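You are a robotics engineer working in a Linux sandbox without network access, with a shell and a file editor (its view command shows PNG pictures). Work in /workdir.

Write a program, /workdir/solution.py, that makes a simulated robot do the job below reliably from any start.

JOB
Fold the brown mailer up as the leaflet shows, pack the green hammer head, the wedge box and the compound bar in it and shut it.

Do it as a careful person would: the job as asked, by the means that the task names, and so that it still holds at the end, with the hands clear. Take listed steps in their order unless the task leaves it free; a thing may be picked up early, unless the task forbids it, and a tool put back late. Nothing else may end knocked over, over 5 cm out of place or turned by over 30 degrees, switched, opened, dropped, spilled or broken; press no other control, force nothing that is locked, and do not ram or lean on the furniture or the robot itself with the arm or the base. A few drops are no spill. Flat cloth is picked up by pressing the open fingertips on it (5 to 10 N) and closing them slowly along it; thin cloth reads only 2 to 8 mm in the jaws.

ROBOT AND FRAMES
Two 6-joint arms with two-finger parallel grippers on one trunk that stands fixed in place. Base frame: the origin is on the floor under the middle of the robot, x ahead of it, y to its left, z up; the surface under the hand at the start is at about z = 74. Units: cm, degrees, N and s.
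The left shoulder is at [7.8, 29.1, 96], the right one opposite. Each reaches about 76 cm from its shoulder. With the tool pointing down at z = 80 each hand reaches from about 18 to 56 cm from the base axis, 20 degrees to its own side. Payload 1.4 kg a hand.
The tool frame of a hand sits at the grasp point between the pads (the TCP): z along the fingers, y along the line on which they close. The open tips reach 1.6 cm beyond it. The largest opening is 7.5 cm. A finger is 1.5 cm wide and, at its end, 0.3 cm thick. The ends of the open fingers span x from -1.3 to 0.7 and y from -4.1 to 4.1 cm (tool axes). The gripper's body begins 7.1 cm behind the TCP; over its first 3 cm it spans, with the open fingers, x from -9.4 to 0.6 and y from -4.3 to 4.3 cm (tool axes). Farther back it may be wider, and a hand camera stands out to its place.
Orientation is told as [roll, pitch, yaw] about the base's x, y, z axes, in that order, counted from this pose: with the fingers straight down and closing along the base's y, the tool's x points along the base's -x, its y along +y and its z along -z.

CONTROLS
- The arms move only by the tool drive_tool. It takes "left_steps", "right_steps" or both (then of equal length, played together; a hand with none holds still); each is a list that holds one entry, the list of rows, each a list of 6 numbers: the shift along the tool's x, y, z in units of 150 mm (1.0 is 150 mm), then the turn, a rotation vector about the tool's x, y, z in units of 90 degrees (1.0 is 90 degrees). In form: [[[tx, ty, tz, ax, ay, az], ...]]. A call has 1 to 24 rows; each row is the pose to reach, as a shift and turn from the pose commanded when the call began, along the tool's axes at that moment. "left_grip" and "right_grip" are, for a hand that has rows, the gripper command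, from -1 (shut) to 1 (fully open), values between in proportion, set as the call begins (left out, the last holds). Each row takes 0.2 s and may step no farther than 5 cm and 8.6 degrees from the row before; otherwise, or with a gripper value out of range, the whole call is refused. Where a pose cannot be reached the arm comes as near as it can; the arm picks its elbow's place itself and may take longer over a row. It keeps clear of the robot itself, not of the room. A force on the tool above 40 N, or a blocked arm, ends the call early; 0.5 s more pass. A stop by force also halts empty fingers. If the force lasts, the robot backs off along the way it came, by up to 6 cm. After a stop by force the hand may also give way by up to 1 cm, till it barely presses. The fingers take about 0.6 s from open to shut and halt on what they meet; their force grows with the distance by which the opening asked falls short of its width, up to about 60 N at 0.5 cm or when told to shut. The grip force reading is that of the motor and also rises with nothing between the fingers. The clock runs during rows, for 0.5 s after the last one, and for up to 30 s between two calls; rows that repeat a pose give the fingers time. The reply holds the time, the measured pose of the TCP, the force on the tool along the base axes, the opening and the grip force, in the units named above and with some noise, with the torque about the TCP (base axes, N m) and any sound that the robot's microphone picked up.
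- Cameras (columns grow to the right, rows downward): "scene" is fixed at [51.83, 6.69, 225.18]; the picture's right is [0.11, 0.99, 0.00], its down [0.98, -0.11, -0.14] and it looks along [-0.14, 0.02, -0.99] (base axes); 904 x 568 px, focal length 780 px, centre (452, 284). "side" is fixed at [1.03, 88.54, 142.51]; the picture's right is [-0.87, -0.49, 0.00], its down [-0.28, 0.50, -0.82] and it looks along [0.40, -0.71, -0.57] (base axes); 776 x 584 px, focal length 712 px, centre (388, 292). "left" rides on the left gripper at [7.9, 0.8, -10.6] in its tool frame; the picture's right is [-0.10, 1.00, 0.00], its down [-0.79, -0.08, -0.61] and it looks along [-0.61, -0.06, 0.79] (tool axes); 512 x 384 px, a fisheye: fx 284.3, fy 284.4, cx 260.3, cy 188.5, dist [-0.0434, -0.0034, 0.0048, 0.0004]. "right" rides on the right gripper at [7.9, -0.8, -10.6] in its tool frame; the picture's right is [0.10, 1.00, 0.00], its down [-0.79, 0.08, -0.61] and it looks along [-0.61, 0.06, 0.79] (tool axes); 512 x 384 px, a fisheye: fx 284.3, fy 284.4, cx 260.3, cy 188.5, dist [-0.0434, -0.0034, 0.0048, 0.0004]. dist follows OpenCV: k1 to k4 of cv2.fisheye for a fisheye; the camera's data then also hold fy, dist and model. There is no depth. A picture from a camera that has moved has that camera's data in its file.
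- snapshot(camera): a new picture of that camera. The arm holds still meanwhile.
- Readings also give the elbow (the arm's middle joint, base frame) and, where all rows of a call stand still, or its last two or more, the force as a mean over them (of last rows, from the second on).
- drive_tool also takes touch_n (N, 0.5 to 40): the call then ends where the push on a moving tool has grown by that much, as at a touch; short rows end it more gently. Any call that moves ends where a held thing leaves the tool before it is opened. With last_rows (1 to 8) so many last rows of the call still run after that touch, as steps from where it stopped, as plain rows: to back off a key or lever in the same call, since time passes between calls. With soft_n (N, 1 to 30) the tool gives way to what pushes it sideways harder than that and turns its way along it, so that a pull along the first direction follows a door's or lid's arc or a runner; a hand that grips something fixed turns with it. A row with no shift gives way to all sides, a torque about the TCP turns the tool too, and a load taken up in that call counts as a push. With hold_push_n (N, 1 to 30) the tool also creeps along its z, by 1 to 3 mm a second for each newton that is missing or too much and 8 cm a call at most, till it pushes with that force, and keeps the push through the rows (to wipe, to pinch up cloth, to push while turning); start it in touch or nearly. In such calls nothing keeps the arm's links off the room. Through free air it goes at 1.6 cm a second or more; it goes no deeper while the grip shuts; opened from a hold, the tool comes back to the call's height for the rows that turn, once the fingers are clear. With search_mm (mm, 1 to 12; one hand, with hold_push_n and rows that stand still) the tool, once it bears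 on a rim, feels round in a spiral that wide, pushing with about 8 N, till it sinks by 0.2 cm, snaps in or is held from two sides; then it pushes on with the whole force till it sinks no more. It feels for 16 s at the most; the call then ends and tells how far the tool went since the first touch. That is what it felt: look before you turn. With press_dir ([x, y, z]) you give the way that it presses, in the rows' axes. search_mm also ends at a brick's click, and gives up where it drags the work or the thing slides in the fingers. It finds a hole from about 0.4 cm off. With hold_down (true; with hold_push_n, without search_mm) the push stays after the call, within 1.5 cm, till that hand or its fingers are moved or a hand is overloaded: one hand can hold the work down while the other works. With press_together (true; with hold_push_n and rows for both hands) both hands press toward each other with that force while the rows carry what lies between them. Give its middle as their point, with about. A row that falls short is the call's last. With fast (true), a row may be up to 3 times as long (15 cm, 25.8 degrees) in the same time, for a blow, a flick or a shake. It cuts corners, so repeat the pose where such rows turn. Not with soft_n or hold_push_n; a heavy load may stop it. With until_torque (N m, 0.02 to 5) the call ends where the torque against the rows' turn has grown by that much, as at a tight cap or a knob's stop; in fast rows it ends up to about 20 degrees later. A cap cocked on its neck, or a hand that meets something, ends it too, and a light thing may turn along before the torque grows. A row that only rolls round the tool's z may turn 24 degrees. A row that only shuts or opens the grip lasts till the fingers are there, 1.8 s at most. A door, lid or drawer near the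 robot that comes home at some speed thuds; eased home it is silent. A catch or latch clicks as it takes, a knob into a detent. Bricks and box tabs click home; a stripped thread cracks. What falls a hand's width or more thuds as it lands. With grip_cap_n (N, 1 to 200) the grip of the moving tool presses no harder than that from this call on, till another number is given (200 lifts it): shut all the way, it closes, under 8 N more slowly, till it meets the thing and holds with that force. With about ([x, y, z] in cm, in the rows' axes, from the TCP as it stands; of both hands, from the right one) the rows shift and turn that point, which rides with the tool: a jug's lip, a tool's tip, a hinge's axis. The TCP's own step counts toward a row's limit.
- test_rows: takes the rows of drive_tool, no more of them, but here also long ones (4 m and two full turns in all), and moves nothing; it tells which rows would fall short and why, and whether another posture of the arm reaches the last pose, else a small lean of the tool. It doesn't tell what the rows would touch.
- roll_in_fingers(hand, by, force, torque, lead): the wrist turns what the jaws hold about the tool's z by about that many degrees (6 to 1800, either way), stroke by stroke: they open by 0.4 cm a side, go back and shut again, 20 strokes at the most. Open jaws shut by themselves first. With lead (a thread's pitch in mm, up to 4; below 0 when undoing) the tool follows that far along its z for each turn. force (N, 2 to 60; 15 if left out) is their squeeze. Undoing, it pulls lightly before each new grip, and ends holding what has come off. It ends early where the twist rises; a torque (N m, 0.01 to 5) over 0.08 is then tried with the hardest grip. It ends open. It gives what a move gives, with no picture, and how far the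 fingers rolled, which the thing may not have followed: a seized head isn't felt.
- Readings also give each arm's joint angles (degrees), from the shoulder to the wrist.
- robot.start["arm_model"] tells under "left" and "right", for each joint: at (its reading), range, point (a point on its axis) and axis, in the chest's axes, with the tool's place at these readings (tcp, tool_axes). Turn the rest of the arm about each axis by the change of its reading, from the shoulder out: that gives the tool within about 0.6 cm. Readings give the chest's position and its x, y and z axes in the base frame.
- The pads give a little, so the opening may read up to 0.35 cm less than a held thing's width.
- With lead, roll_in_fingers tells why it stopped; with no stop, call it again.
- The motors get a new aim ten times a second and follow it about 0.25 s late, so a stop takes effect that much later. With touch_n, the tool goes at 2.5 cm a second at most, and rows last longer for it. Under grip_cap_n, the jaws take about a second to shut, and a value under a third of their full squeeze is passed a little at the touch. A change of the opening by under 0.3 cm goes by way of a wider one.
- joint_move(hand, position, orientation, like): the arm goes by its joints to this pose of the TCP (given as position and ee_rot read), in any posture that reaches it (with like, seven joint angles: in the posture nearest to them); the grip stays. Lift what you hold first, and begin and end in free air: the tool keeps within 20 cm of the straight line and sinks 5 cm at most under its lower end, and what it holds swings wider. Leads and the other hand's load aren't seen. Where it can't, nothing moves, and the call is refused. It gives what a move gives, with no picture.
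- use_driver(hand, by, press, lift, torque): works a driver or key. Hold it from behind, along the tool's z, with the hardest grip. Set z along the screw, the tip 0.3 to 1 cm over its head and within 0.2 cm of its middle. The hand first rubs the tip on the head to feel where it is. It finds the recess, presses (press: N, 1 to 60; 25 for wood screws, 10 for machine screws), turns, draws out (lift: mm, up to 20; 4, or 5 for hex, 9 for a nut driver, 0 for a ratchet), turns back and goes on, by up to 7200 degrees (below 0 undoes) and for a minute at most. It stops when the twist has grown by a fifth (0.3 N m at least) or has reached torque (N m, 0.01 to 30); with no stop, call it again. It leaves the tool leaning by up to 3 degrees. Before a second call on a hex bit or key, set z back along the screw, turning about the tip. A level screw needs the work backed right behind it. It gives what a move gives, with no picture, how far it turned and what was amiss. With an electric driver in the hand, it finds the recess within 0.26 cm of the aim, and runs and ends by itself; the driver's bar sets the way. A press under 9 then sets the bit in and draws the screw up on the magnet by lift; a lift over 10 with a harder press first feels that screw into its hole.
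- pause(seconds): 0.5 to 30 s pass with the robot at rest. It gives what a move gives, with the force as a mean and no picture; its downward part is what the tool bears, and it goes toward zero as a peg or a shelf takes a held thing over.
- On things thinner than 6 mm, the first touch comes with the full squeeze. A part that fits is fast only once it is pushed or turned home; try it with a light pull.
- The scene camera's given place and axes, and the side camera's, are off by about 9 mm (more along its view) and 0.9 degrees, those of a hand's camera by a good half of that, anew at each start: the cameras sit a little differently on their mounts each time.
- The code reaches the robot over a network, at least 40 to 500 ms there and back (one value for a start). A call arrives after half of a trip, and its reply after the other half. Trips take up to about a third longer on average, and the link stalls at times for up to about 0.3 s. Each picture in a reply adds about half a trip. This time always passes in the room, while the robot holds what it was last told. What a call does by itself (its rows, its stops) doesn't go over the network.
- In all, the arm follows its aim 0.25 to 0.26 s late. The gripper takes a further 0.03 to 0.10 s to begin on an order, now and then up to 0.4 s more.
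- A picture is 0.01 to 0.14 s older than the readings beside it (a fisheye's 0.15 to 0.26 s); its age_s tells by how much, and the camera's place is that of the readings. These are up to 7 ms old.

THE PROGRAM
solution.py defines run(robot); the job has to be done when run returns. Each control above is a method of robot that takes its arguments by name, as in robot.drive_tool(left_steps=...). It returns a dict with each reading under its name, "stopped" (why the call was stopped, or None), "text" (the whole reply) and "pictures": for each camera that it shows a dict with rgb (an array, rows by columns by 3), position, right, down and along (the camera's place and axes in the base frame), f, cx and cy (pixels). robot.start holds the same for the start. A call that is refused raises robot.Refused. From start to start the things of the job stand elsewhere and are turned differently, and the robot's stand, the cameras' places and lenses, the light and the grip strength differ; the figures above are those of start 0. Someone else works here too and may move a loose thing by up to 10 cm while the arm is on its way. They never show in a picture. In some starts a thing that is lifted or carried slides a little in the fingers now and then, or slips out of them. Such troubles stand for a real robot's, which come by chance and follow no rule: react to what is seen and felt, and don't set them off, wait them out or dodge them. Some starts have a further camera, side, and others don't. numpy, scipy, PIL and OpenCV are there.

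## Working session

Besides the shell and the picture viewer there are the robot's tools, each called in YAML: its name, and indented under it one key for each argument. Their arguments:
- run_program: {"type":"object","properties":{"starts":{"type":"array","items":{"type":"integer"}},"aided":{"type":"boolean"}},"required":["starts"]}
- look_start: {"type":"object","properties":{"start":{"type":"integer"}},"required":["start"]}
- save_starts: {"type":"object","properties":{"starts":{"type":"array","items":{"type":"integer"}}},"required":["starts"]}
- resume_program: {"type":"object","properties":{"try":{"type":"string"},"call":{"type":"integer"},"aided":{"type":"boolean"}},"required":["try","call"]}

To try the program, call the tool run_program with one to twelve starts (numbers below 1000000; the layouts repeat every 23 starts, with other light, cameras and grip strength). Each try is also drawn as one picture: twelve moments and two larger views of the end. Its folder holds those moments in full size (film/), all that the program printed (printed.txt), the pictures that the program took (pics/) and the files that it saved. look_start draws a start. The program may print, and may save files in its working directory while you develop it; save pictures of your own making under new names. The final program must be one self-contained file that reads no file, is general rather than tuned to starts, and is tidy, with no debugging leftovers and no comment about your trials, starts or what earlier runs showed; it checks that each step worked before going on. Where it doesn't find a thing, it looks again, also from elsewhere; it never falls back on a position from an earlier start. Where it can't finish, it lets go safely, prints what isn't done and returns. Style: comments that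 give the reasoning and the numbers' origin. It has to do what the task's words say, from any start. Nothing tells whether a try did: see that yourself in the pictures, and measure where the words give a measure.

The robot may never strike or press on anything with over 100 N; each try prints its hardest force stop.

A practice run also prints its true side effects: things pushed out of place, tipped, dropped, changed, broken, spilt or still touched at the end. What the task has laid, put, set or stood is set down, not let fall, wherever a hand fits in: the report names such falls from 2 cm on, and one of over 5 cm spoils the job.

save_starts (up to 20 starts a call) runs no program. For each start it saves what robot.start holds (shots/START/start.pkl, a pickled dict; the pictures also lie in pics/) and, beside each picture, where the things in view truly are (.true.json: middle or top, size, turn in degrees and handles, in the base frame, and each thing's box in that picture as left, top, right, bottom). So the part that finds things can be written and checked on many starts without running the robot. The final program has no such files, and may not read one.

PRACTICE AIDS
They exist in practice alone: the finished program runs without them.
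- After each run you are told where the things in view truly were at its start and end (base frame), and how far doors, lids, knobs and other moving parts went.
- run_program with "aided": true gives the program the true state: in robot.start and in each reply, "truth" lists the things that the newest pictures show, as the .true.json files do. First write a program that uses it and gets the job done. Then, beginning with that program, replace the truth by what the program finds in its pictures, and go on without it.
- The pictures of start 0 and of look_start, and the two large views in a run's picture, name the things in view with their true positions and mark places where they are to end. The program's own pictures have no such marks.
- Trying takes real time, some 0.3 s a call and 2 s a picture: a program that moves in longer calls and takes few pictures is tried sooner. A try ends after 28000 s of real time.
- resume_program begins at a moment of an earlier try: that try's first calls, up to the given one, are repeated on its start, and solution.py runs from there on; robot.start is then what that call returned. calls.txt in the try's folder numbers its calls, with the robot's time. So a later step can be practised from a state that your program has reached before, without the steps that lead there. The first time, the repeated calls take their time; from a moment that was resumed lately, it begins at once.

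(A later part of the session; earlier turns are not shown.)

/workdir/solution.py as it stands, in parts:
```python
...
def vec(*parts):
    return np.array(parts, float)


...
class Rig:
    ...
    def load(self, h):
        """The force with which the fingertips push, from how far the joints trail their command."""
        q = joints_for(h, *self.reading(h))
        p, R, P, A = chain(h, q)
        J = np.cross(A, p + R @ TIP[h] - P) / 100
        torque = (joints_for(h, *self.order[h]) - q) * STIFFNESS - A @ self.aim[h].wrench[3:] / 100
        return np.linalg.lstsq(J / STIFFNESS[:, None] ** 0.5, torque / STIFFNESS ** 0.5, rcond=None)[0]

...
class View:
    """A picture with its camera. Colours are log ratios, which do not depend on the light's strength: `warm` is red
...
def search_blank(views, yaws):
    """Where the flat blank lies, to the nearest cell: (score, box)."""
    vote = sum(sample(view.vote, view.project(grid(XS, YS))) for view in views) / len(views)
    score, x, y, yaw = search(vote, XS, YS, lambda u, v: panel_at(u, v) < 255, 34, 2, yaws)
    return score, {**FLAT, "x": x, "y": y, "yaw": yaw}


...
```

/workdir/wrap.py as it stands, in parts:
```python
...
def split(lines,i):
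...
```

View /workdir/runs/091_start27027/film.png

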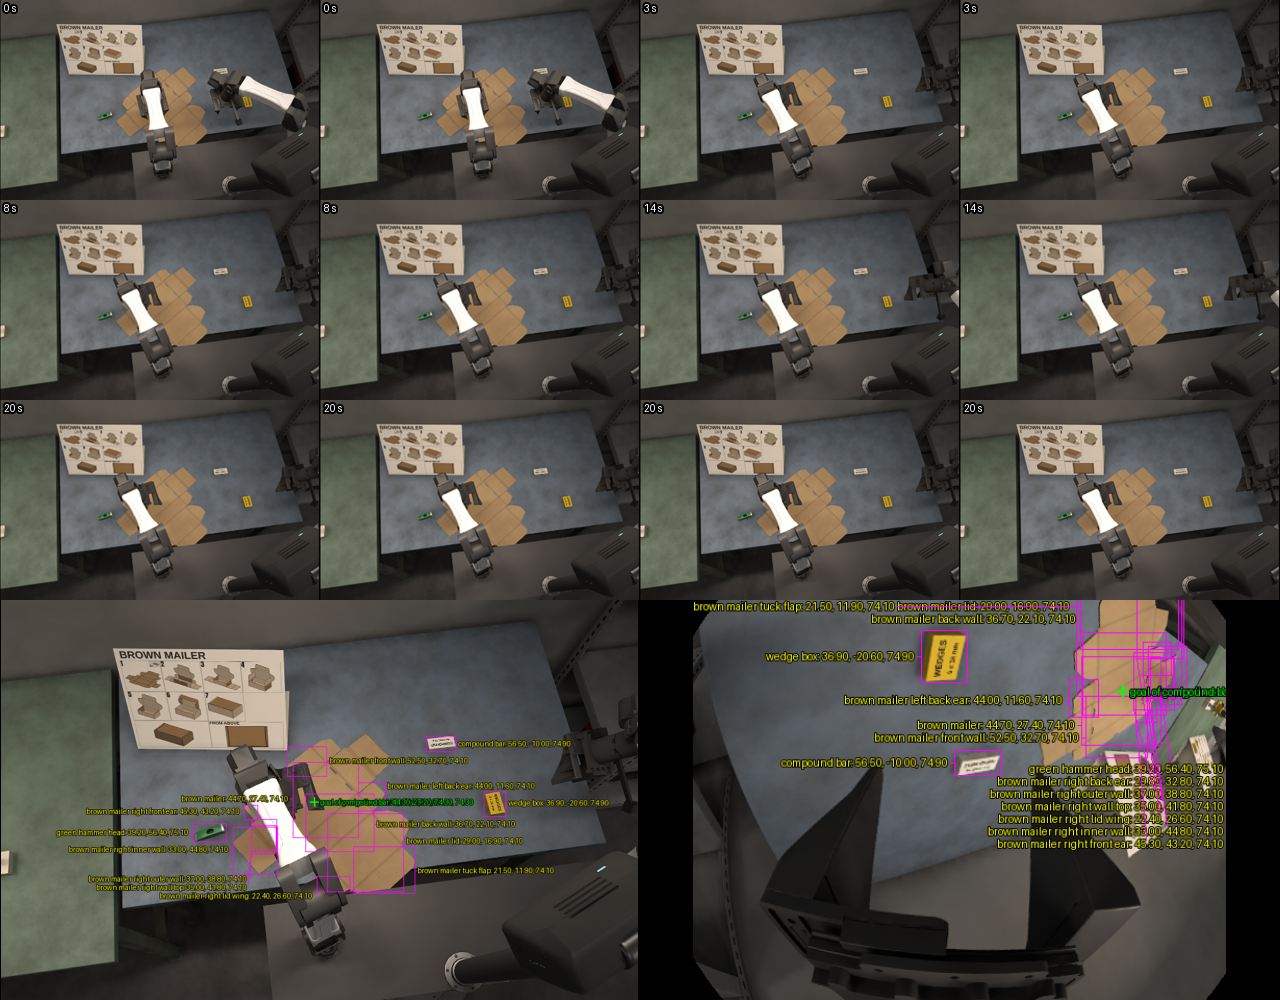

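```bash
cd /workdir && cat new/f_eyes.py; sed -n 1,22p new/e_view.py
```

```text
# ---- Calibrating and looking -----------------------------------------------------------------------------------------

# A view with its camera's pose in the blank's frame, and the number of the place where the blank lay then.
Sighting = namedtuple("Sighting", "view place axes placing")

# Arguments of grip() for the calibration. They span the leans that the folding uses.
LEANS = [(0, 0, -90), (0, 30, -90), (5, 25, -160), (32, 20, -150), (55, 0, -90), (25, -15, -45),
         (55, 0, 0), (30, 30, 0), (25, 5, 40), (0, 0, 0), (40, 10, -10)]

# How far an arm's `fix` may be off (degrees, cm, degrees): the tool is stated to lie 2 to 6 degrees from its reading.
ARM_DOUBT = vec(2, 2, 2, 2, 2, 2, 1, 1, 1, 1, 1)

# The box's pose on the bench, with how far a coarse search leaves it off.
POSE = dict(x=2, y=2, yaw=4)


class Eyes(Rig):
    """Calibrates arms and cameras on the flat blank and keeps track of the mailer.

    `box` is the present belief. `unsure` holds the last seen angles of creases that were worked on since, `fast` the
    creases whose angle is known (untouched or locked), and `pincher` the hand that holds the front wall."""

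    pincher = None

    def __init__(self, robot):
        super().__init__(robot)
        pictures = robot.start["pictures"]
        self.fixed = [name for name in pictures if name not in SIGN]
        self.mount = {name: np.zeros(6) for name in pictures}
        self.cast = dict.fromkeys(pictures, vec(-0.12, 0.01))
        self.bracket = {}
        for h in SIGN:
            (p, R), (c, C) = self.reading(h), View(h, pictures[h], self.cast[h]).given
            self.bracket[h] = R.T @ (c - p), R.T @ C
        self.sightings, self.placings = [], []
        self.box, self.unsure, self.fast = dict(FLAT), {}, dict.fromkeys(NAMES[1:], 0.0)

    @property
    def centre(self):
        return vec(self.box["x"], self.box["y"], TABLE)

    def locate(self, view):
        """Correct a view's stated camera pose by the calibration."""
        c, C = view.given
        if view.name in SIGN:
            offset, axes = self.bracket[view.name]
            p, R = self.arm[view.name].real(c - C @ axes.T @ offset, C @ axes.T)
            c, C = p + R @ offset, R @ axes
        view.place, view.axes = c + C @ self.mount[view.name][:3], C @ spin(self.mount[view.name][3:])

    def shoot(self, *cameras):
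        replies = {name: self.robot.snapshot(camera=name) for name in cameras}
        self.clicks += sum(reply["text"].count("click") for reply in replies.values())
        views = [View(name, reply["pictures"][name], self.cast[name]) for name, reply in replies.items()]
        for view in views:
            self.locate(view)
            view.hide(np.vstack([self.balls(h) for h in SIGN]))
        return views

    def park(self, *hands):
        """Take hands up and to their sides, from where their cameras see the middle of the bench."""
        for h in hands:
            way = Way(vec(34, 30 * SIGN[h], 96), mirrored(h, grip(30, 14)))
            if norm(self.aim[h].place - way.place) > 0.1:
                self.jump(h, way)

    def glance(self, h, x, y, z, *lean):
        """A list with the hand's view from another place (y counts to the hand's own side), if it gets there."""
        views = []
        with suppress(Trouble):
            self.jump(h, Way(vec(x, y * SIGN[h], z), mirrored(h, grip(*lean))))
            views = self.shoot(h)
        self.park(h)
        return views

    def balance(self, view, box):
        """Take a camera's colour cast from the blank, so that card reads warm = 0.65 and green = 0.055 in all."""
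        span = np.arange(-30.0, 31)
        spots = grid(span, span, -TABLE)[panel_at(span[:, None], span) < 255]
        pixels = view.project(posed(box, np.zeros(len(spots), int), spots))
        pixels = pixels[sample(view.card * view.clear, pixels) > 0.3]
        if len(pixels) > 300:
            self.cast[view.name] = view.cast + [np.median(sample(view.warm, pixels)) - 0.65,
                                                np.median(sample(view.green, pixels)) - 0.055]

    def sight(self, view):
        """Use the blank as a calibration target: fit its pose in one view. That is sound with a quarter of the
        outline found (85 points), spread by 6 cm in every direction."""
        box = search_blank([view], self.box["yaw"] + np.arange(-9, 10, 3))[1]
        box = fit_edges([view], box, dict(x=3, y=3, z=2, roll=5, pitch=5, yaw=5),
                        (16, 10, 6, 4, 3, 3) if view.name in SIGN else (6, 4, 3, 3))
        match = view.match(box, 3)
        found = match.point[(match.quality > 0.3) & (abs(match.offset) < 1.2)]
        if len(found) > 85 and np.linalg.eigvalsh(np.cov(found[:, :2].T))[0] > 36:
            R, t = (part[0] for part in frames(box))
            self.sightings.append(Sighting(view, R.T @ (view.place - t), R.T @ view.axes, len(self.placings) - 1))
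            self.balance(view, box)

    def adjust(self):
        """Fit the arms' errors, the cameras' mounts and the blank's places to all sightings. Returns each sighting's
        squared error (about 6 if it agrees)."""

        def misfit(numbers):
            fixes, mounts, placings = np.split(numbers * scale, [22, 22 + 6 * len(self.mount)])
            for h, fix in zip(SIGN, fixes.reshape(2, 11)):
                self.arm[h].fix = fix
            self.mount, self.placings = dict(zip(self.mount, mounts.reshape(-1, 6))), list(placings.reshape(-1, 3))
            errors = [numbers[:-placings.size]]
            for view, place, axes, placing in self.sightings:
                self.locate(view)
                x, y, yaw = self.placings[placing]
                place, axes = vec(x, y, TABLE + CARD / 2) + turn(UP, yaw) @ place, turn(UP, yaw) @ axes
                # A sighting is good to about 0.25 degrees and 0.08 cm, the latter at a point that a tilt of the fit
                # does not move: by the fingertips for a hand camera, on the blank for a fixed one.
                lever = 14 * UP if view.name in SIGN else (vec(x, y, TABLE) - place) @ axes
                errors += [(place - view.place + (axes - view.axes) @ lever) / 0.08,
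                           cv2.Rodrigues(axes @ view.axes.T)[0].ravel() / RAD / 0.25]
            return np.concatenate(errors)

        # The mounts are stated to be off by 0.9 cm and degrees, those on the hands by a good half of that.
        scale = np.r_[ARM_DOUBT, ARM_DOUBT, np.repeat([0.5 if name in SIGN else 0.9 for name in self.mount], 6),
                      np.ones(3 * len(self.placings))]
        numbers = np.concatenate([*(arm.fix for arm in self.arm.values()), *self.mount.values(),
                                  *self.placings]) / scale
        for _ in range(3):
            error = misfit(numbers)
            J = np.stack([(misfit(numbers + nudge) - error) / 0.01 for nudge in 0.01 * np.eye(len(numbers))], 1)
            weight, priors = np.ones(len(error)), len(error) - 6 * len(self.sightings)
            for _ in range(12):
                change = -np.linalg.solve(J.T * weight @ J + 1e-6 * np.eye(len(numbers)), J.T * weight @ error)
                strays = ((error + J @ change)[priors:].reshape(-1, 6) ** 2).sum(1)
                weight[priors:] = np.repeat(1 / (1 + strays / 12), 6)
            numbers = numbers + change
        misfit(numbers)
        self.box.update(zip(POSE, self.placings[-1]))
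        return strays

    def viewpoint(self, h, R):
        """The waypoint from which a hand with these axes sees most of the blank past its fingers, the lower the
        better. The arm stays within x < 52 while the far side of the bench is not surveyed."""
        tips = np.array(list(product(range(24, 52, 3), SIGN[h] * np.arange(-9, 36, 3), (84, 89, 94))))
        rays = (posed(self.box)[::8] - tips[:, None]) @ R + TIP[h] - self.bracket[h][0]
        forward, aside = (np.degrees(np.arctan2(-rays[..., k], rays[..., 2])) for k in (0, 1))
        in_sight = (forward > 3) & (forward < 36 + abs(aside) / 2) & (abs(aside) < 48)
        worth = in_sight.mean(1) - 0.012 * tips[:, 2] - 0.002 * abs(aside.mean(1))
        other = self.balls(OTHER[h])
        for tip in tips[np.argsort(-worth)[:150]]:
            if leeway(h, tip, R) > 3:
                balls = posture(h, tip, R, self.opening(h))
                if gap(balls, other) > 4 and (balls[:, 0] + balls[:, 3]).max() < 52:
                    return Way(tip, R)

    def find_blank(self):
        """Find the flat mailer anywhere on the bench and return the views, those of the fixed cameras first."""
        self.park(*SIGN)
        views = self.shoot(*self.fixed, *SIGN)
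        score, box = search_blank(views, range(-180, 180, 4))
        if score < 0.5:
            for h, (y, lean) in product(SIGN, ((22, 22), (10, 0))):
                views += self.glance(h, 30, y, 100, lean, 22)
            score, box = search_blank(views, range(-180, 180, 4))
        require(score > 0.25, "the flat mailer is nowhere to be seen")
        self.box = fit_edges(views, box, POSE, (10, 6, 4, 3))
        return views

    def calibrate(self, leans):
        """Look at the blank with each hand in many leans. Folding needs the fingertips within 2 or 3 mm."""
        for _ in range(3):
            known = len(self.sightings)
            views = self.find_blank()
            self.placings.append([self.box[k] for k in POSE])
            for view in views:
                self.sight(view)
            for h in SIGN:
                for lean in leans:
                    if way := self.viewpoint(h, mirrored(h, grip(*lean))):
                        with suppress(Trouble):
                            self.jump(h, way)
                            self.sight(*self.shoot(h))
                self.park(h)
            # The views only agree if nobody moved the blank meanwhile.
            before, after = (fit_edges(some, self.box, POSE, (10, 6, 3))
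                             for some in (views[:len(self.fixed)], self.shoot(*self.fixed)))
            if max(abs(before[k] - after[k]) for k in POSE) > 0.4:
                del self.sightings[known:]
                continue
            good = [s.view.name for s, stray in zip(self.sightings, self.adjust()) if stray < 40]
            self.note("calibrated", len(self.sightings), *map(good.count, self.mount))
            self.trusted = [name for name in self.mount if name in good]
            if min(map(good.count, SIGN)) >= 5:
                return
        raise Trouble("the hand cameras do not find the flat mailer")

    def expect(self, angles):
        """Announce the angles at which a move should leave some creases."""
        self.unsure = {**{name: self.box[name] for name in angles}, **self.unsure}
        self.fast = {name: angle for name, angle in self.fast.items() if name not in angles}
        self.box.update(angles)

    def read_box(self, views):
        """Fit the model to the views: (share of its outline that is found, box). The coarse fit starts both from
        what is expected and from how things were before, in case the move did nothing. The back wall is always in
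        doubt, since it sways with the lid on it."""
        patches = [view.patches(self.centre) for view in views]
        loose = [name for name in NAMES[1:] if name not in self.fast]
        unsure = [name for name in loose if name in self.unsure or name == "back"]
        starts = [{**self.box, **self.fast}, {**self.box, **self.unsure, **self.fast}][:1 + (len(self.unsure) > 1)]
        box = min((fit_panels(patches, start, self.box, loose, unsure) for start in starts), key=lambda fit: fit[0])[1]
        box = fit_edges(views, box,
                        {"x": 0.6, "y": 0.6, "yaw": 1.5, **{name: 6 if name in unsure else 2 for name in NAMES[1:]}})
        found = np.concatenate([((m.quality > 0.2) & (abs(m.offset) < 2))[m.outer]
                                for m in (view.match(box, 3) for view in views)])
        return found.sum() / (len(found) + 5), box

    def see(self, busy=None):
        """Look at the mailer with the fixed cameras and the idle hands, and update the belief."""
        idle = [h for h in SIGN if h not in (self.pincher, busy)]
        self.park(*idle)
        views = self.shoot(*(name for name in self.fixed if name in self.trusted), *idle)
        share, box = self.read_box(views)
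        # A right fit finds over 0.7 of the outline and a wrong one under 0.35. In doubt, look from elsewhere too.
        if share < 0.6:
            self.expect({name: self.box[name] for name in NAMES[1:] if not self.fast.get(name)})
            for h in idle:
                views += self.glance(h, 30, 22, 100, 22, 22)
            self.note("again", share)
            share, box = self.read_box(views)
        require(share > 0.42, "the mailer does not look as it should")
        self.box, self.unsure = box, {}


# ---- Pictures --------------------------------------------------------------------------------------------------------

# The bench as a grid of 1 cm cells, somewhat wider than the arms reach.
XS, YS = np.arange(-5.0, 95), np.arange(-75.0, 76)
Match = namedtuple("Match", "panel point pixel normal offset quality outer")


class View:
    """A picture with its camera. Colours are log ratios, which do not depend on the light's strength: `warm` is red
    over blue (card 0.65, the bench below 0) and `green` is green over the other two. `card` grades each pixel from 0
    to 1 as card, and `clear` is 0 where an arm is in the way. `cast` is the camera's colour cast."""

    def __init__(self, name, picture, cast):
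        self.name, self.cast = name, cast
        self.given = np.array(picture["position"]), np.stack([picture[k] for k in ("right", "down", "along")], 1)
        self.place, self.axes = self.given
        self.focus = vec(picture["f"], picture.get("fy", picture["f"]))
        self.middle = vec(picture["cx"], picture["cy"])
        self.angles = np.linspace(0, 1.45, 1500)
        self.radii = np.tan(self.angles)
```

```bash
cd /workdir && cat new/g_layout.py; ls *.py | tr '\n' ' '; ls shots | wc -l
```

```text
# ---- Laying out the bench --------------------------------------------------------------------------------------------

def green_paint(warm, green, bright):
    return (green > 0.28) & (warm < 0.7)


def yellow_print(warm, green, bright):
    """Yellow is far warmer than card. Paler parts count too where they join enough of it."""
    pieces, count = ndimage.label(warm > 0.22)
    share = np.bincount(pieces[warm > 1.1], minlength=count + 1) / (np.bincount(pieces.ravel()) + 1)
    return np.maximum(warm > 1.1, 0.7 * (share[pieces] > 0.1))


def white_wrapper(warm, green, bright):
    """Cream white: between bench and card in warmth, and brighter than what lies around it."""
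    return (abs(warm - 0.28) < 0.2) & (bright > 0.05)


# A thing's size, the height at which its colour begins, its place (u) in the mailer and the test for its colour. Side
# by side, the three leave room for the fingers between them and for the lid's wings at the ends.
Thing = namedtuple("Thing", "length width height foot slot tint")
THINGS = {"green hammer head": Thing(7.2, 2.2, 2, 0.6, -4.9, green_paint),
          "wedge box": Thing(6, 4, 1.8, 0, -0.3, yellow_print),
          "compound bar": Thing(7.5, 3.2, 1.8, 1.2, 4.7, white_wrapper)}

# A hold on a thing at `spot`: its length's angle to the line from the arm's foot, and the hand's two leans.
Grasp = namedtuple("Grasp", "hand spot twist pitch roll")

# Places well inside the blank's panels where a fingertip may press to slide it.
SPOTS = [vec(s * u, v, CARD) for s in (1, -1) for u, v in ((21, 0), (14, 0), (12.5, 9.5), (12.5, -9.5), (3, -10),
                                                           (5, 0), (3, 12), (3, 20), (11, 20), (4, 27))]


def bearing(h, spot):
    return heading(spot - FOOT[h])


def clasp(grasp, up=0, back=0, step=2.5, width=5):
    """The waypoint of a grasp, raised by `up` or drawn back along the tool; the lower tip clears the bench by 0.4
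    cm."""
    h, spot, twist, pitch, roll = grasp
    R = turn(UP, bearing(h, spot) + twist - 90) @ turn(V, roll) @ grip(0, pitch)
    return Way(spot + (up + 0.4 + width / 2 * abs(sin(roll))) * UP - back * R[:, 2], R, step=step)


def poke(h, spot):
    """Tool axes for pressing on a spot: upright near by, leaning outward to reach far, and with the camera turned
    away from the trunk close to it."""
    lean = np.clip((norm((spot - FOOT[h])[:2]) - 40) * 1.6, 0, 56)
    return turn(UP, bearing(h, spot) - 90) @ grip(0, lean, -90 + SIGN[h] * np.interp(spot[0], [24, 34], [-45, 0]))


class Arranger(Eyes):
    """Handles the loose things and slides the flat blank about."""

    def survey(self):
        """Map the bench from the calibration's views and find the three things on it.

        The bench is the largest patch that is no warmer than its own middle, filled out to a convex shape. Whatever
        covers 9 cm square of it, and is not the blank, is an obstacle such as the leaflet's stand."""
        views = [sighting.view for sighting in self.sightings]
        cells, seen, warmth = grid(XS, YS), 0, 0
        for view in views:
            pixels = view.project(cells)
            weight = sample(view.clear, pixels) * ((view.place[2] - TABLE) / norm(cells - view.place, axis=2)) ** 2
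            warm = sample(view.warm, pixels)
            around = (weight > 0.05) & (warm < 0.2) & (norm(cells - (48, 0, TABLE), axis=2) < 35)
            seen, warmth = seen + weight, warmth + weight * (warm - np.median(warm[around]))
        bare = ndimage.binary_opening(warmth < 0.1 * seen - 0.001, np.ones((4, 4)))
        under = (cells - self.centre) @ turn(UP, self.box["yaw"])
        covered = ndimage.binary_dilation(panel_at(under[..., 0], under[..., 1]) < 255, iterations=2)
        patches = ndimage.label(bare | covered)[0]
        bare &= patches == np.bincount(patches[bare]).argmax()
        table = cv2.fillConvexPoly(np.uint8(bare), cv2.convexHull(cv2.findNonZero(np.uint8(bare))), 1) > 0
        self.edge = XS[table[:, abs(YS) < 20].all(1)].min()
        self.brink = cells[ndimage.binary_dilation(table) & ~table]
        taken = ndimage.binary_opening(~bare & ~covered & (seen > 0.05) & (XS[:, None] > self.edge + 12),
                                       np.ones((9, 9))) & table
        self.obstacles, self.free = cells[taken], np.float32(table & ~ndimage.binary_dilation(taken, iterations=3))
        self.things = {}
        for name in THINGS:
            self.seek(name, views)

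    def clearance(self, points):
        return cdist(points[:, :2], self.obstacles[:, :2]).min(initial=99)

    def seek(self, name, views=()):
        """Find a thing: in the views at hand, else in new ones, else from six places along the bench."""

        def looks(at_hand):
            yield at_hand
            self.park(*SIGN)
            yield self.shoot(*self.fixed, *SIGN)
            for (x, y, lean), h in product(((34, 42, 5), (50, 28, 13), (34, 8, 5)), SIGN):
                yield self.glance(h, x, y, 97, 0, lean)

        for views in filter(None, looks(views)):
            score, x, y, yaw = search_thing(views, THINGS[name], np.arange(10, 80, 0.4), np.arange(-68, 68, 0.4),
                                            self.free)
            self.note("seek", name, score, x, y, yaw)
            if score > 0.4:
                self.things[name] = vec(x, y, TABLE), yaw
                return
        raise Trouble(f"the {name} is nowhere to be seen")

    def best_grasp(self, spot, yaw, pitches):
        """The grasp across a thing's width that leaves the arm most room, by choice with the hand on that side and
        near the lean used for packing; None if no hand reaches."""
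        best, top = None, -np.inf
        for h, end, pitch, roll in product(SIGN, (0, 180), pitches, (0, -6, 6, -12, 12)):
            grasp = Grasp(h, spot, wrap(yaw + end - bearing(h, spot)), pitch, roll)
            room = min(leeway(h, *way[:2]) for way in (clasp(grasp), clasp(grasp, 4), clasp(grasp, back=9)))
            worth = min(room, 4) - abs(roll) / 4 - abs(pitch - 22) / 30 - abs(grasp.twist) / 100 + SIGN[h] * spot[1] / 2
            if room > 1.2 and worth > top and self.clearance(hand_balls(*clasp(grasp)[:2], 7)) > 2:
                best, top = grasp, worth
        return best

    def holds(self, h, name):
        """Whether the opening fits the thing's width; the pads give by up to 0.35 cm."""
        return -0.6 < self.opening(h) - THINGS[name].width < 0.45

    def rake(self, name):
        """Draw a thing that lies beyond any grasp 11 cm nearer with a fingertip on its top. The pads grip it better
        than the bench does."""
        spot, yaw = self.things[name]
        h = "left" if spot[1] > 0 else "right"
        pull, along = unit(vec(36, 30 * SIGN[h], TABLE) - spot), turn(UP, yaw) @ U
        top, R = spot + 1.5 * np.sign(along @ pull) * along + THINGS[name].height * UP, poke(h, spot)
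        require(leeway(h, top, R) > 0.5 and self.clearance(hand_balls(top, R, 0)) > 1.5, f"no hand reaches the {name}")
        self.park(OTHER[h])
        self.jump(h, Way(top + 4 * UP - 3 * R[:, 2], R))
        self.move({h: []}, width=0, rest=2)
        wrench = np.r_[3 * pull - 6 * UP, ZERO]
        self.move({h: [Way(top + UP, R), Way(top, R, step=0.5), Way(top, R, wrench),
                       Way(top + 11 * pull, R, wrench, 1.2),
                       Way(top + 11 * pull, R), Way(top + 11 * pull + 7 * UP, R)]})
        self.seek(name)

    def pick(self, name, pitches):
        """Close a hand on a thing and return the grasp. A last picture from 9 cm off corrects the aim; if the thing
        has been moved by more than a little, the grasp is planned anew."""
        thing, span = THINGS[name], np.arange(-15, 15, 0.25)
        for _ in range(5):
            spot, yaw = self.things[name]
            grasp = self.best_grasp(spot, yaw, pitches)
            if not grasp:
                self.rake(name)
                continue
            h = grasp.hand
            self.park(OTHER[h])
            self.jump(h, clasp(grasp, back=9))
            self.move({h: []}, width=7.5, rest=1)
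            score, x, y, turned = search_thing(self.shoot(h), thing, spot[0] + span, spot[1] + span, self.free)
            self.note("close", name, score, x, y, turned)
            if score < 0.5:
                self.seek(name)
                continue
            self.things[name] = vec(x, y, TABLE), turned
            change = wrap(2 * (turned - yaw)) / 2
            if norm((x, y) - spot[:2]) < 1.5 and abs(change) < 12:
                grasp = grasp._replace(spot=vec(x, y, TABLE), twist=grasp.twist + change)
                self.move({h: [clasp(grasp, 2.8)]}, width=thing.width + 2.6)
                self.move({h: [clasp(grasp, step=0.6)]})
                self.move({h: [clasp(grasp, width=2)]}, width=0, rest=4, grip_cap_n=40)
                self.note("got", self.opening(h))
                require(self.holds(h, name), f"the fingers closed to {self.opening(h)} cm on the {name}")
                return grasp
        raise Trouble(f"the {name} is not where it was seen")

    def put(self, h, name, way):
        """Set the held thing down slowly, open by just 0.6 cm a side so as to spare its neighbours, and go up."""
        self.move({h: [way._replace(step=0.6)]})
        kept = self.holds(h, name)
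        self.move({h: []}, width=THINGS[name].width + 1.2, rest=2, grip_cap_n=200)
        self.move({h: [Way(way.place + 9 * UP, way.axes)]})
        require(kept, f"the {name} left the fingers")

    def aside(self, spot, yaw):
        """Whether a thing is clear of the turning blank (32 cm round the work place, plus half a thing's length) and
        can be taken with the grasp that packing needs."""
        clear = abs(spot[1]) > 35 and norm(spot[:2] - (40, -3)) > 36.5
        return clear and (grasp := self.best_grasp(spot, yaw, [25])) and not grasp.roll

    def set_aside(self, name):
        """Carry a thing, just above the bench, to a free place at the side."""

        def worth(goal):
            spot = goal.spot
            crowd = min(norm(spot - other) for key, (other, _) in self.things.items() if key != name)
            # Wanted: 8 cm to the bench's edge, 11 to other things, 9 to obstacles and 7 to the card.
            room = vec(cdist([spot], self.brink).min() - 8, crowd - 11, self.clearance(spot[None]) - 9,
                       cdist([spot], card).min() - 7)
            awkward = abs(abs(spot[1]) - 46) + abs(spot[0] - 40) / 3 + abs(goal.twist) / 20
            return -np.minimum(room, 0) ** 2 @ (8, 3, 3, 2) - awkward

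        if self.aside(*self.things[name]):
            return
        grasp, card = self.pick(name, (-25, -10, 5, 15, 25, 33, 40)), posed(self.box)
        h = grasp.hand
        spots = grid(np.arange(28.0, 62, 2), SIGN[h] * np.arange(36, 54, 1.5)).reshape(-1, 3)
        goals = [Grasp(h, spot, twist, grasp.pitch, 0) for spot in spots for twist in (0, -40, 40, -75, 75)]
        for goal in [*sorted(goals, key=worth, reverse=True), grasp]:
            course = [clasp(Grasp(h, *(a + (b - a) * t for a, b in zip(grasp[1:], goal[1:]))), 3.3)
                      for t in np.linspace(0, 1, 7)]
            if min(leeway(h, *way[:2]) for way in [*course, clasp(goal), clasp(goal, 9)]) > 1:
                if self.aside(goal.spot, bearing(h, goal.spot) + goal.twist):
                    break
        self.move({h: course})
        self.things[name] = goal.spot, bearing(h, goal.spot) + goal.twist
        self.put(h, name, clasp(goal))

    def station(self, x, y, yaw, slack=1):
        """The pose nearest to this one, up to `slack` cm nearer and 8 cm to the right, at which the mailer keeps 3
        cm from obstacles."""

        def worth(pose):
            return min(self.clearance(posed({**self.box, **dict(zip(POSE, pose))})),
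                       3) - 0.3 * (x - pose[0]) - 0.1 * (y - pose[1])

        return max((vec(x - nearer, y - aside, yaw) for nearer in range(slack + 1) for aside in range(9)), key=worth)

    def course(self, first, last, step=10):
        """Poses (x, y, yaw) at most 10 degrees or 3 cm apart."""
        count = int(max(abs(last[2] - first[2]) / step, norm((last - first)[:2]) * 3 / step)) + 2
        return np.linspace(first, last, count)

    def stroke(self, goal):
        """Slide the blank toward a pose with a fingertip of each hand, turning it by 60 degrees at most."""

        def ways(h, spot, poses):
            places = [vec(x, y, TABLE) + turn(UP, yaw) @ spot for x, y, yaw in poses]
            return [Way(place, poke(h, place), step=1.5) for place in places]

        now = vec(*(self.box[k] for k in POSE))
        for share in vec(1, 0.6, 0.3) / np.ceil(abs(goal[2] - now[2]) / 60 + 1e-6):
            poses = self.course(now, now + share * (goal - now))
            # A spot must stay over the bench and within reach all the way; a pair must lie 14 cm apart to steer.
            usable = {h: [(spot, [posture(h, *path[k][:2], 0) for k in (0, len(path) // 2, -1)]) for spot in SPOTS
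                          for path in [ways(h, spot, poses)]
                          if all(way.place[0] > self.edge + 3 and leeway(h, way.place + off, way.axes) > 1.5
                                 for way in path for off in (1.5 * U, 6 * UP))]
                      for h in SIGN}
            pairs = [(min(4, *map(gap, a, b), self.clearance(np.vstack(a + b)[::5]) - 2), norm(p - q), p, q)
                     for (p, a), (q, b) in product(*usable.values())]
            pairs = [pair for pair in pairs if pair[0] > 2 and pair[1] > 14]
            if pairs:
                break
        else:
            raise Trouble("the hands cannot reach the mailer to slide it")
        paths = {h: ways(h, spot, poses)
                 for h, spot in zip(SIGN, max(pairs, key=lambda pair: pair[0] + pair[1] / 15)[2:])}
        self.park(*SIGN)
        for h, path in paths.items():
            self.jump(h, Way(path[0].place + 6 * UP, path[0].axes))
        self.move({h: [Way(path[0].place + UP, path[0].axes), path[0]._replace(step=0.4),
                       path[0]._replace(wrench=np.r_[-4 * UP, ZERO])]
                   for h, path in paths.items()}, width=0)
        # Press with 7 N, and pull with half of that to make up for the bench's friction.
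        self.move({h: [way._replace(wrench=np.r_[3.5 * unit(pull) - 7 * UP, ZERO])
                       for way, pull in zip(path, np.gradient([way.place for way in path], axis=0))]
                   for h, path in paths.items()})
        self.move({h: [path[-1], Way(path[-1].place + 6 * UP, path[-1].axes)] for h, path in paths.items()})
        self.find_blank()
        self.note("stroke", poses[-1])

    def lies_at(self, pose, near=1.6, skew=5):
        return norm(self.centre[:2] - pose[:2]) < near and abs(wrap(self.box["yaw"] - pose[2])) < skew

    def lay_out(self, goal):
        """Slide the blank to a pose. Before each stroke choose the route that keeps best clear of obstacles and
        things: turning either way, directly or by way of a place nearer to the robot."""

        def worth(stops):
            poses = np.vstack([self.course(a, b) for a, b in zip([now, *stops], stops)])
            swept = np.vstack([EDGE_POINT[::6] @ turn(UP, yaw).T + (x, y, TABLE) for x, y, yaw in poses[1:]])
            room = min(self.clearance(swept),
                       4) + 0.3 * cdist(swept, [spot for spot, _ in self.things.values()]).min(initial=5)
            return room - 0.4 * len(stops) - (abs(np.diff(poses, axis=0)) @ (0.02, 0.02, 0.01)).sum()

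        for _ in range(12):
            now, routes = vec(*(self.box[k] for k in POSE)), []
            if self.lies_at(goal):
                return
            for by in (goal[2] - now[2]) % 360 - vec(0, 360):
                end = vec(*goal[:2], now[2] + by)
                routes.append([end])
                for x, y in product(max(34, self.edge + 13) + vec(0, 4), (-4, -9)):
                    routes += [[vec(x, y, now[2]), end], [vec(x, y, now[2]), vec(x, y, end[2]), end]]
            *stops, end = max(routes, key=worth)
            self.stroke(next((stop for stop in stops if not self.lies_at(stop, 2.5, 8)), end))
        require(self.lies_at(goal), "the mailer does not follow the fingertips")
cal1.py cal2.py cal3.py cal4.py dev2.py doc.py dry.py dry2.py e4.py ed.py ev.py fake.py fin.py final1.py final2.py fit.py ft.py kin2.py lg.py load.py mk.py mk0.py mont.py mp.py plan.py q1.py q10.py q11.py q2.py q3.py q4.py q5.py q6.py q7.py q8.py q9.py rv.py show.py sm.py solution.py t.py t2.py t3.py t4.py tools.py tr.py twin.py vw.py wrap.py 26
```

```bash
cd /workdir && cat new/b_body.py new/c_arm.py; sed -n 1,47p new/a_kin.py; cat ed.py mk.py
```

```text
# ---- The robot's outline ---------------------------------------------------------------------------------------------

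def beads(first, last, radius):
    """A row of balls (x, y, z, radius) from one point to another."""
    count = int(norm(np.subtract(last, first)) / max(radius, 0.8)) + 2
    return [(*centre, radius) for centre in np.linspace(first, last, count)]


# The robot's outline as balls, sized from its pictures: one finger and the gripper's body with the camera (tool
# axes), then the links from the wrist up to the upper arm. They serve to keep clear and to mask the arms in pictures.
FINGER = np.array([(-0.1, 0.1, 1.1, 0.5), *beads((0, 0.2, 0.3), (0, 0.4, -2), 0.6),
                   *beads((-0.9, 0.1, 0.4), (-8.6, 0.3, -6), 0.6),
                   *beads((-0.5, 0.7, -3), (-0.5, 1.3, -6), 1.1), *beads((-1.9, 0.3, -2), (-6.5, 0.6, -6), 1.0),
                   *beads((-2.2, 0.7, -4), (-3.6, 1, -6), 1.2)])
PALM = np.array([*beads((-0.8, 3, -8.5), (-8, 3, -8.5), 1.6), *beads((-0.8, 0, -8.5), (-8, 0, -8.5), 1.6),
                 *beads((-0.8, -3, -8.5), (-8, -3, -8.5), 1.6), *beads((-4.5, 0, -12), (-4.5, 0, -15), 3.1),
                 *beads((9, 1, -12), (9, -1, -12), 1.7), *beads((0, 0, -12), (8, 0, -12), 0.7)])
LINKS = [np.array(link) for link in (
    beads((2, 0, -1), (0, 0, 2), 2.9),
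    beads((5.2, 0, 4.3), (7.6, 0, 7.3), 3.6) + beads((2.1, 0, 3.9), (7.4, 0, 3.5), 2.4)
                                     + beads((0.4, -1.8, 0.5), (0.4, 1.8, 0.5), 3.6),
    beads((5, 0, 3.4), (25.2, 0, 0.3), 4.1),
    beads((0, 0, 0), (26, 0, 0), 5.2))]


def carried(balls, p, R):
    return np.c_[p + balls[:, :3] @ R.T, balls[:, 3]]


def hand_balls(p, R, width):
    finger = FINGER + (0, width / 2, 0, 0)
    return carried(np.vstack([finger, finger * (1, -1, 1, 1), PALM]), p, R)


def arm_balls(hand, q, width):
    p, R, P, A = chain(hand, q)
    wrist = np.stack([R[:, 2], np.cross(A[4], R[:, 2]) * SIGN[hand], A[4] * SIGN[hand]], 1)
    balls = [hand_balls(p, R, width), carried(LINKS[0], P[4], wrist)]
    for link, k in zip(LINKS[1:], (3, 2, 1)):
        along = unit(P[k + 1] - P[k])
        balls.append(carried(link, P[k], np.stack([along, A[3], np.cross(along, A[3])], 1)))
    return np.vstack(balls)


def gap(balls, others):
    """The least distance between two sets of balls."""
    return (cdist(balls[:, :3], others[:, :3]) - balls[:, 3:] - others[:, 3]).min()


def trunk_gap(balls):
    """How far hand and wrist keep from the trunk's plate (x < 16, z < 89.2), the arms' feet and the own upper arm."""
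    upper, fore = len(LINKS[3]), len(LINKS[2])
    x, y, z, r = balls[:-upper - fore].T
    plate = np.hypot(np.maximum(x - 16, 0), np.maximum(z - 89.2, 0))
    foot = np.sqrt((x - 5) ** 2 + (abs(y) - 30) ** 2 + np.maximum(abs(z - 90) - 6, 0) ** 2) - 6
    return min((np.minimum(plate, foot) - r).min(), gap(balls[:2 * len(FINGER) + len(PALM)], balls[-upper:]) + 2)


# ---- Moving the soft arms --------------------------------------------------------------------------------------------

# The fingertips' middle in the tool's frame, about 1.5 cm beyond the TCP. All moves are planned for this point.
TIP = {"left": np.array([-0.1, 0, 1.45]), "right": np.array([-0.1, 0, 1.58])}

# The joints act as springs (N m per degree), which makes about 2.5 N/cm at the fingertips. The force reading is
# mostly friction, so forces are set by commanding beyond the contact and are felt from how far the joints trail.
STIFFNESS = np.array([72, 72, 72, 13, 12, 10]) * RAD

# Bending of the gears that the motors do not read, in degrees per N m.
SAG = np.array([0, 0.04, 0.04, 0.3, 0.3, 0])


def posture(hand, tip, R, width):
    return arm_balls(hand, joints_for(hand, tip - R @ TIP[hand], R), width)


def leeway(hand, tip, R):
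    """One figure for the room that a pose leaves: cm to the robot's body, with 4 degrees to a joint limit as 1 cm."""
    spare = margin(hand, tip - R @ TIP[hand], R) / 4
    return spare if spare < 0 else min(spare, trunk_gap(posture(hand, tip, R, 4)))


def sag(hand, q):
    """How far each joint bends under the links beyond it (masses in kg, estimated from their size)."""
    p, R, P, A = chain(hand, q)
    masses = [(1.4, (P[1] + P[2]) / 2), (1.0, (P[2] + P[3]) / 2),
              (0.45, 0.2 * P[3] + 0.8 * P[4] + 5 * SIGN[hand] * A[4]),
              (0.4, P[5]), (0.7, p + R @ [-4.2, 0, -9.5])]
    torque = np.zeros(6)
    for k, (m, c) in enumerate(masses, 2):
        r = c - P[:k]
        torque[:k] += 0.0981 * m * (r[:, 0] * A[:k, 1] - r[:, 1] * A[:k, 0])
    return SAG * torque


class Trouble(Exception):
    """A step did not go as planned; the caller backs off, looks and tries again."""

    pass


def require(condition, otherwise):
    if not condition:
        raise Trouble(otherwise)


class Arm:
    """Translates between the pose that the motors read and the true one. `fix` holds what the calibration finds: six
    joint offsets, the shift of the arm's foot and its tilt about x and y."""

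    def __init__(self, hand):
        self.hand = hand
        self.fix = np.zeros(11)
        self.foot = FOOT[hand]

    def real(self, p, R):
        """The true pose for a reading."""
        q = joints_for(self.hand, p, R)
        p, R, _, _ = chain(self.hand, q + self.fix[:6] + sag(self.hand, q))
        B = spin([*self.fix[9:], 0])
        return self.foot + self.fix[6:9] + B @ (p - self.foot), B @ R

    def read(self, p, R, push=None):
        """The command that brings the tool to a true pose and lets it bear on the work with `push` (N, N cm)."""
        B = spin([*self.fix[9:], 0]).T
        q = joints_for(self.hand, self.foot + B @ (p - self.foot - self.fix[6:9]), B @ R)
        if q is None:
            raise Trouble(f"the {self.hand} hand does not reach {p.round(1)}")
        q = q - self.fix[:6] - sag(self.hand, q)
        if push is not None:
            p, R, P, A = chain(self.hand, q)
            q = q + (np.cross(A, p + R @ TIP[self.hand] - P) @ push[:3] + A @ push[3:]) / 100 / STIFFNESS
        # A few degrees beyond a joint's range are given up; the first three joints then keep the tip in its place.
        inside = np.clip(q, Q_LOW + 1, Q_HIGH - 1)
        require(abs(q - inside).max() < 15, f"the {self.hand} arm's joints do not go to {q.round(0)}")
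        if (q != inside).any():
            p, R = chain(self.hand, q)[:2]
            q, tip = inside, p + R @ TIP[self.hand]
            for _ in range(3):
                p, R, P, A = chain(self.hand, q)
                q[:3] += np.linalg.solve(np.cross(A, tip - P)[:3].T, tip - p - R @ TIP[self.hand]) / RAD
        return chain(self.hand, q)[:2]


# A waypoint: the fingertips' true place, the tool's axes, the force and moment that they are to exert there, and the
# longest row (cm per 0.2 s) on the way to it.
Way = namedtuple("Way", "place axes wrench step", defaults=(np.zeros(6), 2.5))


class Rig:
    """Moves the arms. `order` is the pose last commanded, `aim` the waypoint that it stands for and `jaws` the
    opening last asked for."""

    jaws = dict.fromkeys(SIGN, 7.5)

    def __init__(self, robot):
        self.robot = robot
        self.last = robot.start
        self.arm = {h: Arm(h) for h in SIGN}
        self.order, self.aim, self.clicks = {}, {}, 0
        self.forget(SIGN)

    def forget(self, hands):
        """Start afresh from the measured poses, as the robot does after a stop."""
        for h in hands:
            self.order[h], self.aim[h] = self.reading(h), Way(*self.tip(h))

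    def reading(self, h):
        return np.array(self.last[h + "_position"]), from_rpy(self.last[h + "_ee_rot"])

    def opening(self, h):
        return self.last[h + "_gripper_width"]

    def tip(self, h):
        p, R = self.arm[h].real(*self.reading(h))
        return p + R @ TIP[h], R

    def load(self, h):
        """The force with which the fingertips push, from how far the joints trail their command."""
        q = joints_for(h, *self.reading(h))
        p, R, P, A = chain(h, q)
        J = np.cross(A, p + R @ TIP[h] - P) / 100
        torque = (joints_for(h, *self.order[h]) - q) * STIFFNESS - A @ self.aim[h].wrench[3:] / 100
        return np.linalg.lstsq(J / STIFFNESS[:, None] ** 0.5, torque / STIFFNESS ** 0.5, rcond=None)[0]

    def balls(self, h):
        return posture(h, *self.tip(h), self.opening(h))

    def call(self, control, **arguments):
        try:
            self.last = control(**arguments)
        except self.robot.Refused as refusal:
            raise Trouble(str(refusal)) from None
        self.clicks += self.last["text"].count("click")
        if self.last["stopped"]:
            self.forget(SIGN)
            raise Trouble(self.last["stopped"])

    def jump(self, h, way):
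        """Go to a waypoint through free air."""
        p, R = self.arm[h].read(way.place - way.axes @ TIP[h], way.axes)
        self.call(self.robot.joint_move, hand=h, position=p.tolist(), orientation=to_rpy(R).tolist())
        self.order[h] = p, R
        self.aim[h] = Way(way.place, way.axes)

    def between(self, h, a, b, t):
        place, R = midway(a, b, t)
        return self.arm[h].read(place - R @ TIP[h], R, a.wrench + t * (b.wrench - a.wrench))

    def move(self, paths, width=None, rest=0, **options):
        """Play {hand: waypoints} together. `width` is the opening in cm, and `rest` adds rows that stand still."""
        paths = {h: [self.aim[h], *path] for h, path in paths.items()}
        poses = {h: [] for h in paths}
        for k in range(1, max(map(len, paths.values()))):
            legs = {h: (path[min(k - 1, len(path) - 1)], path[min(k, len(path) - 1)]) for h, path in paths.items()}
            # Forces build up by 6 N a row at most, and rows stay under the limits of 5 cm and 8.6 degrees.
            n = max(1, *(int(norm(b.place - a.place) / b.step + 0.95) for a, b in legs.values()),
                    *(int(norm((b.wrench - a.wrench)[:3]) / 6 + 0.95) for a, b in legs.values()))
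            while True:
                rows = {h: [self.between(h, a, b, i / n) for i in range(1, n + 1)] for h, (a, b) in legs.items()}
                size = max(max(norm(q - p) / 4.8, norm(rotvec(R.T @ S)) / 8.4) for h in rows
                           for (p, R), (q, S) in zip([[self.order[h], *poses[h]][-1], *rows[h]], rows[h]))
                if size <= 1:
                    break
                n = int(n * size) + 1
            for h in rows:
                poses[h] += rows[h]
        for h in poses:
            poses[h] += [poses[h][-1] if poses[h] else self.order[h]] * rest
        aims = {**self.aim, **{h: path[-1] for h, path in paths.items()}}
        self.jaws = {**self.jaws, **{h: width for h in poses if width is not None}}
        self.drive(poses, {**options, **{h + "_grip": width / 3.75 - 1 for h in poses if width is not None}})
        self.aim = aims

    def drive(self, poses, options, patience=2):
        """Send commanded poses as rows, 24 to a call."""
        while count := max(map(len, poses.values())):
            steps = {h
                     + "_steps": [[np.r_[S.T @ (p - q) / 15, rotvec(S.T @ R) / 90].tolist() for p, R in poses[h][:24]]]
                     for h, (q, S) in self.order.items() if h in poses}
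            both = {h: poses.get(h, [self.order[h]] * count) for h in SIGN}
            try:
                self.call(self.robot.drive_tool, **steps, **options)
            except Trouble as trouble:
                # Two stops need not mean harm: joint friction can lift the force reading to the limit, and card that
                # springs out of parted jaws counts as a lost thing. Ease back into the row; a third stop is final.
                jolt = re.search(r"row (\d+) \((\w+) hand\): the (force on the tool|held thing left)", str(trouble))
                if not (jolt and patience) or "held" in jolt[3] and self.jaws[jolt[2]] == 0:
                    raise
                row, patience = int(jolt[1]) - 1, patience - 1
                options.pop("grip_cap_n", None)
                poses = {h: [midway(self.order[h], rows[row], t / 5) for t in range(1, 5)] + rows[row:]
                         for h, rows in both.items()}
            else:
                self.order.update({h: rows[:24][-1] for h, rows in poses.items()})
                poses = {h: rows[24:] for h, rows in poses.items()}
                if stuck := re.search(r"(\w+) hand out of reach.*can't take that pose", self.last["text"]):
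                    self.forget([stuck[1]])
                    raise Trouble("the arm cannot go on from its posture")
                # A row in passing may fall short, but not the last one. The command then ends that much nearer.
                if short := re.search(rf"(\w+) hand out of reach[^(]*\b{min(count, 24)}\b.*short by ([\d.]+) cm",
                                      self.last["text"]):
                    order, reading = self.order[short[1]], self.reading(short[1])
                    self.order[short[1]] = midway(order, reading, min(1, float(short[2]) / norm(order[0] - reading[0])))
                    raise Trouble("a pose was out of reach")
"""Fold the brown mailer, pack the hammer head, the wedge box and the compound bar in it, and shut it.

1. The flat blank serves as a target on which arms and cameras are calibrated.
2. The three things are set aside, and the blank is slid to where both hands reach all of it.
3. It is folded in the leaflet's order: front and back wall up, ears in, sides up and rolled in till they click.
4. The things are set down inside; wings and tuck flap are folded, and the lid is shut.

After each step a model of the hinged card is fitted to new pictures, and a step that fell short is done again.
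Units are cm, degrees and N, with moments in N cm. Orientations are matrices whose columns are the axes.
"""

import re
from collections import namedtuple
from contextlib import suppress
from functools import cached_property
from itertools import product

import cv2
import numpy as np
from numpy.linalg import norm
from scipy import ndimage
from scipy.spatial.distance import cdist
from scipy.spatial.transform import Rotation

# ---- Geometry and kinematics -----------------------------------------------------------------------------------------

# Unit vectors. In the box's frame, u runs along the front wall and v from the front wall to the back wall.
U, V, UP = np.eye(3)
ZERO = np.zeros(3)
RAD = np.pi / 180

# The nominal height of the bench; what it is off by goes into the calibration of the arms and cameras.
TABLE = 74.0
OTHER = {"left": "right", "right": "left"}

# The tool's axes (as columns) at roll = pitch = yaw = 0.
DOWN = np.diag([-1.0, 1.0, -1.0])
SIGN = {"left": 1.0, "right": -1.0}

# The arms' geometry, here and in chain() and joints_for(), is that of the robot's arm model: where the first axis
# stands, the ranges of the six joints, and the angles at which chain() lists their axes.
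FOOT = {hand: np.array([6, 30 * s, 91.9]) for hand, s in SIGN.items()}
Q_LOW = np.array([-148.0, -88, 2, -88, 2, -118])
Q_HIGH = np.array([173.0, 118, 175, 88, 178, 118])
Q_HOME = np.array([0.0, 0, 90, 0, 90, 0])


def rep(f,*pairs):
    p='/workdir/'+(f if '.' in f else __import__('glob').glob('new/'+f+'_*.py')[0]);s=open(p).read()
    for a,b in zip(pairs[::2],pairs[1::2]):
        assert s.count(a)==1,(s.count(a),a);s=s.replace(a,b)
    open(p,'w').write(s)
"""mk.py CLASS body [run call]"""
import sys,glob,pickle,base64
st=''
if len(sys.argv)>3:
    S=pickle.load(open(glob.glob('runs/'+sys.argv[3])[0]+'/shots.pkl','rb'))['states'];st='STATE=%r\n'%base64.b64encode([z for n,t,z in S if n==int(sys.argv[4])][-1])
open('solution.py','w').write(''.join(open(f).read() for f in sorted(glob.glob('new/[a-y]_*.py')))+'\nBASE=%s\n'%sys.argv[1]+open('dev2.py').read()+st+'\nL,R="left","right"\ndef exp(d):\n    %s\n'%sys.argv[2])
```

```bash
cd /workdir && cat > /tmp/fb.py <<'E'
import glob, json, sys, numpy as np, cv2
from PIL import Image
import importlib.util
sp=importlib.util.spec_from_file_location('S', sys.argv[2] if len(sys.argv)>2 else 'solution.py'); S=importlib.util.module_from_spec(sp); sp.loader.exec_module(S)
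run=glob.glob('runs/'+sys.argv[1])[0]
def pic(f):
    p=json.load(open(f[:-3]+'json')); p['rgb']=np.array(Image.open(f).convert('RGB')); return p
fs=sorted(glob.glob(run+'/pics/*.png'))
fs=[f for f in fs if not f.split('/')[-1].startswith('000')][:8]
out=[]
for f in fs:
    n=f.split('_')[-1][:-4]
    v=S.View(n,pic(f),S.vec(-0.12,0.01))
    sc,b=S.search_blank([v],range(-180,180,4))
    print(f[-14:],round(float(sc),2),b['x'],b['y'],b['yaw'])
    a=cv2.resize(cv2.imread(f),(400,300)); c=cv2.resize(np.uint8(v.card*255),(400,300))
    out.append(np.vstack([a,cv2.cvtColor(c,cv2.COLOR_GRAY2BGR)]))
cv2.imwrite('v/a.png',np.vstack([np.hstack(out[:4]),np.hstack(out[4:])]))
E
python3 /tmp/fb.py 091_start27027
```

```text
/003_scene.png 0.68 45.0 27.0 124.0
s/004_side.png 1.18 43.0 26.0 124.0
s/005_left.png 0.86 47.0 27.0 116.0
/006_right.png 0.05 41.0 -66.0 156.0
s/008_left.png 0.84 49.0 27.0 116.0
s/012_left.png 0.85 50.0 28.0 116.0
/016_right.png 0.05 44.0 -66.0 140.0
/019_right.png 0.07 94.0 75.0 48.0
```

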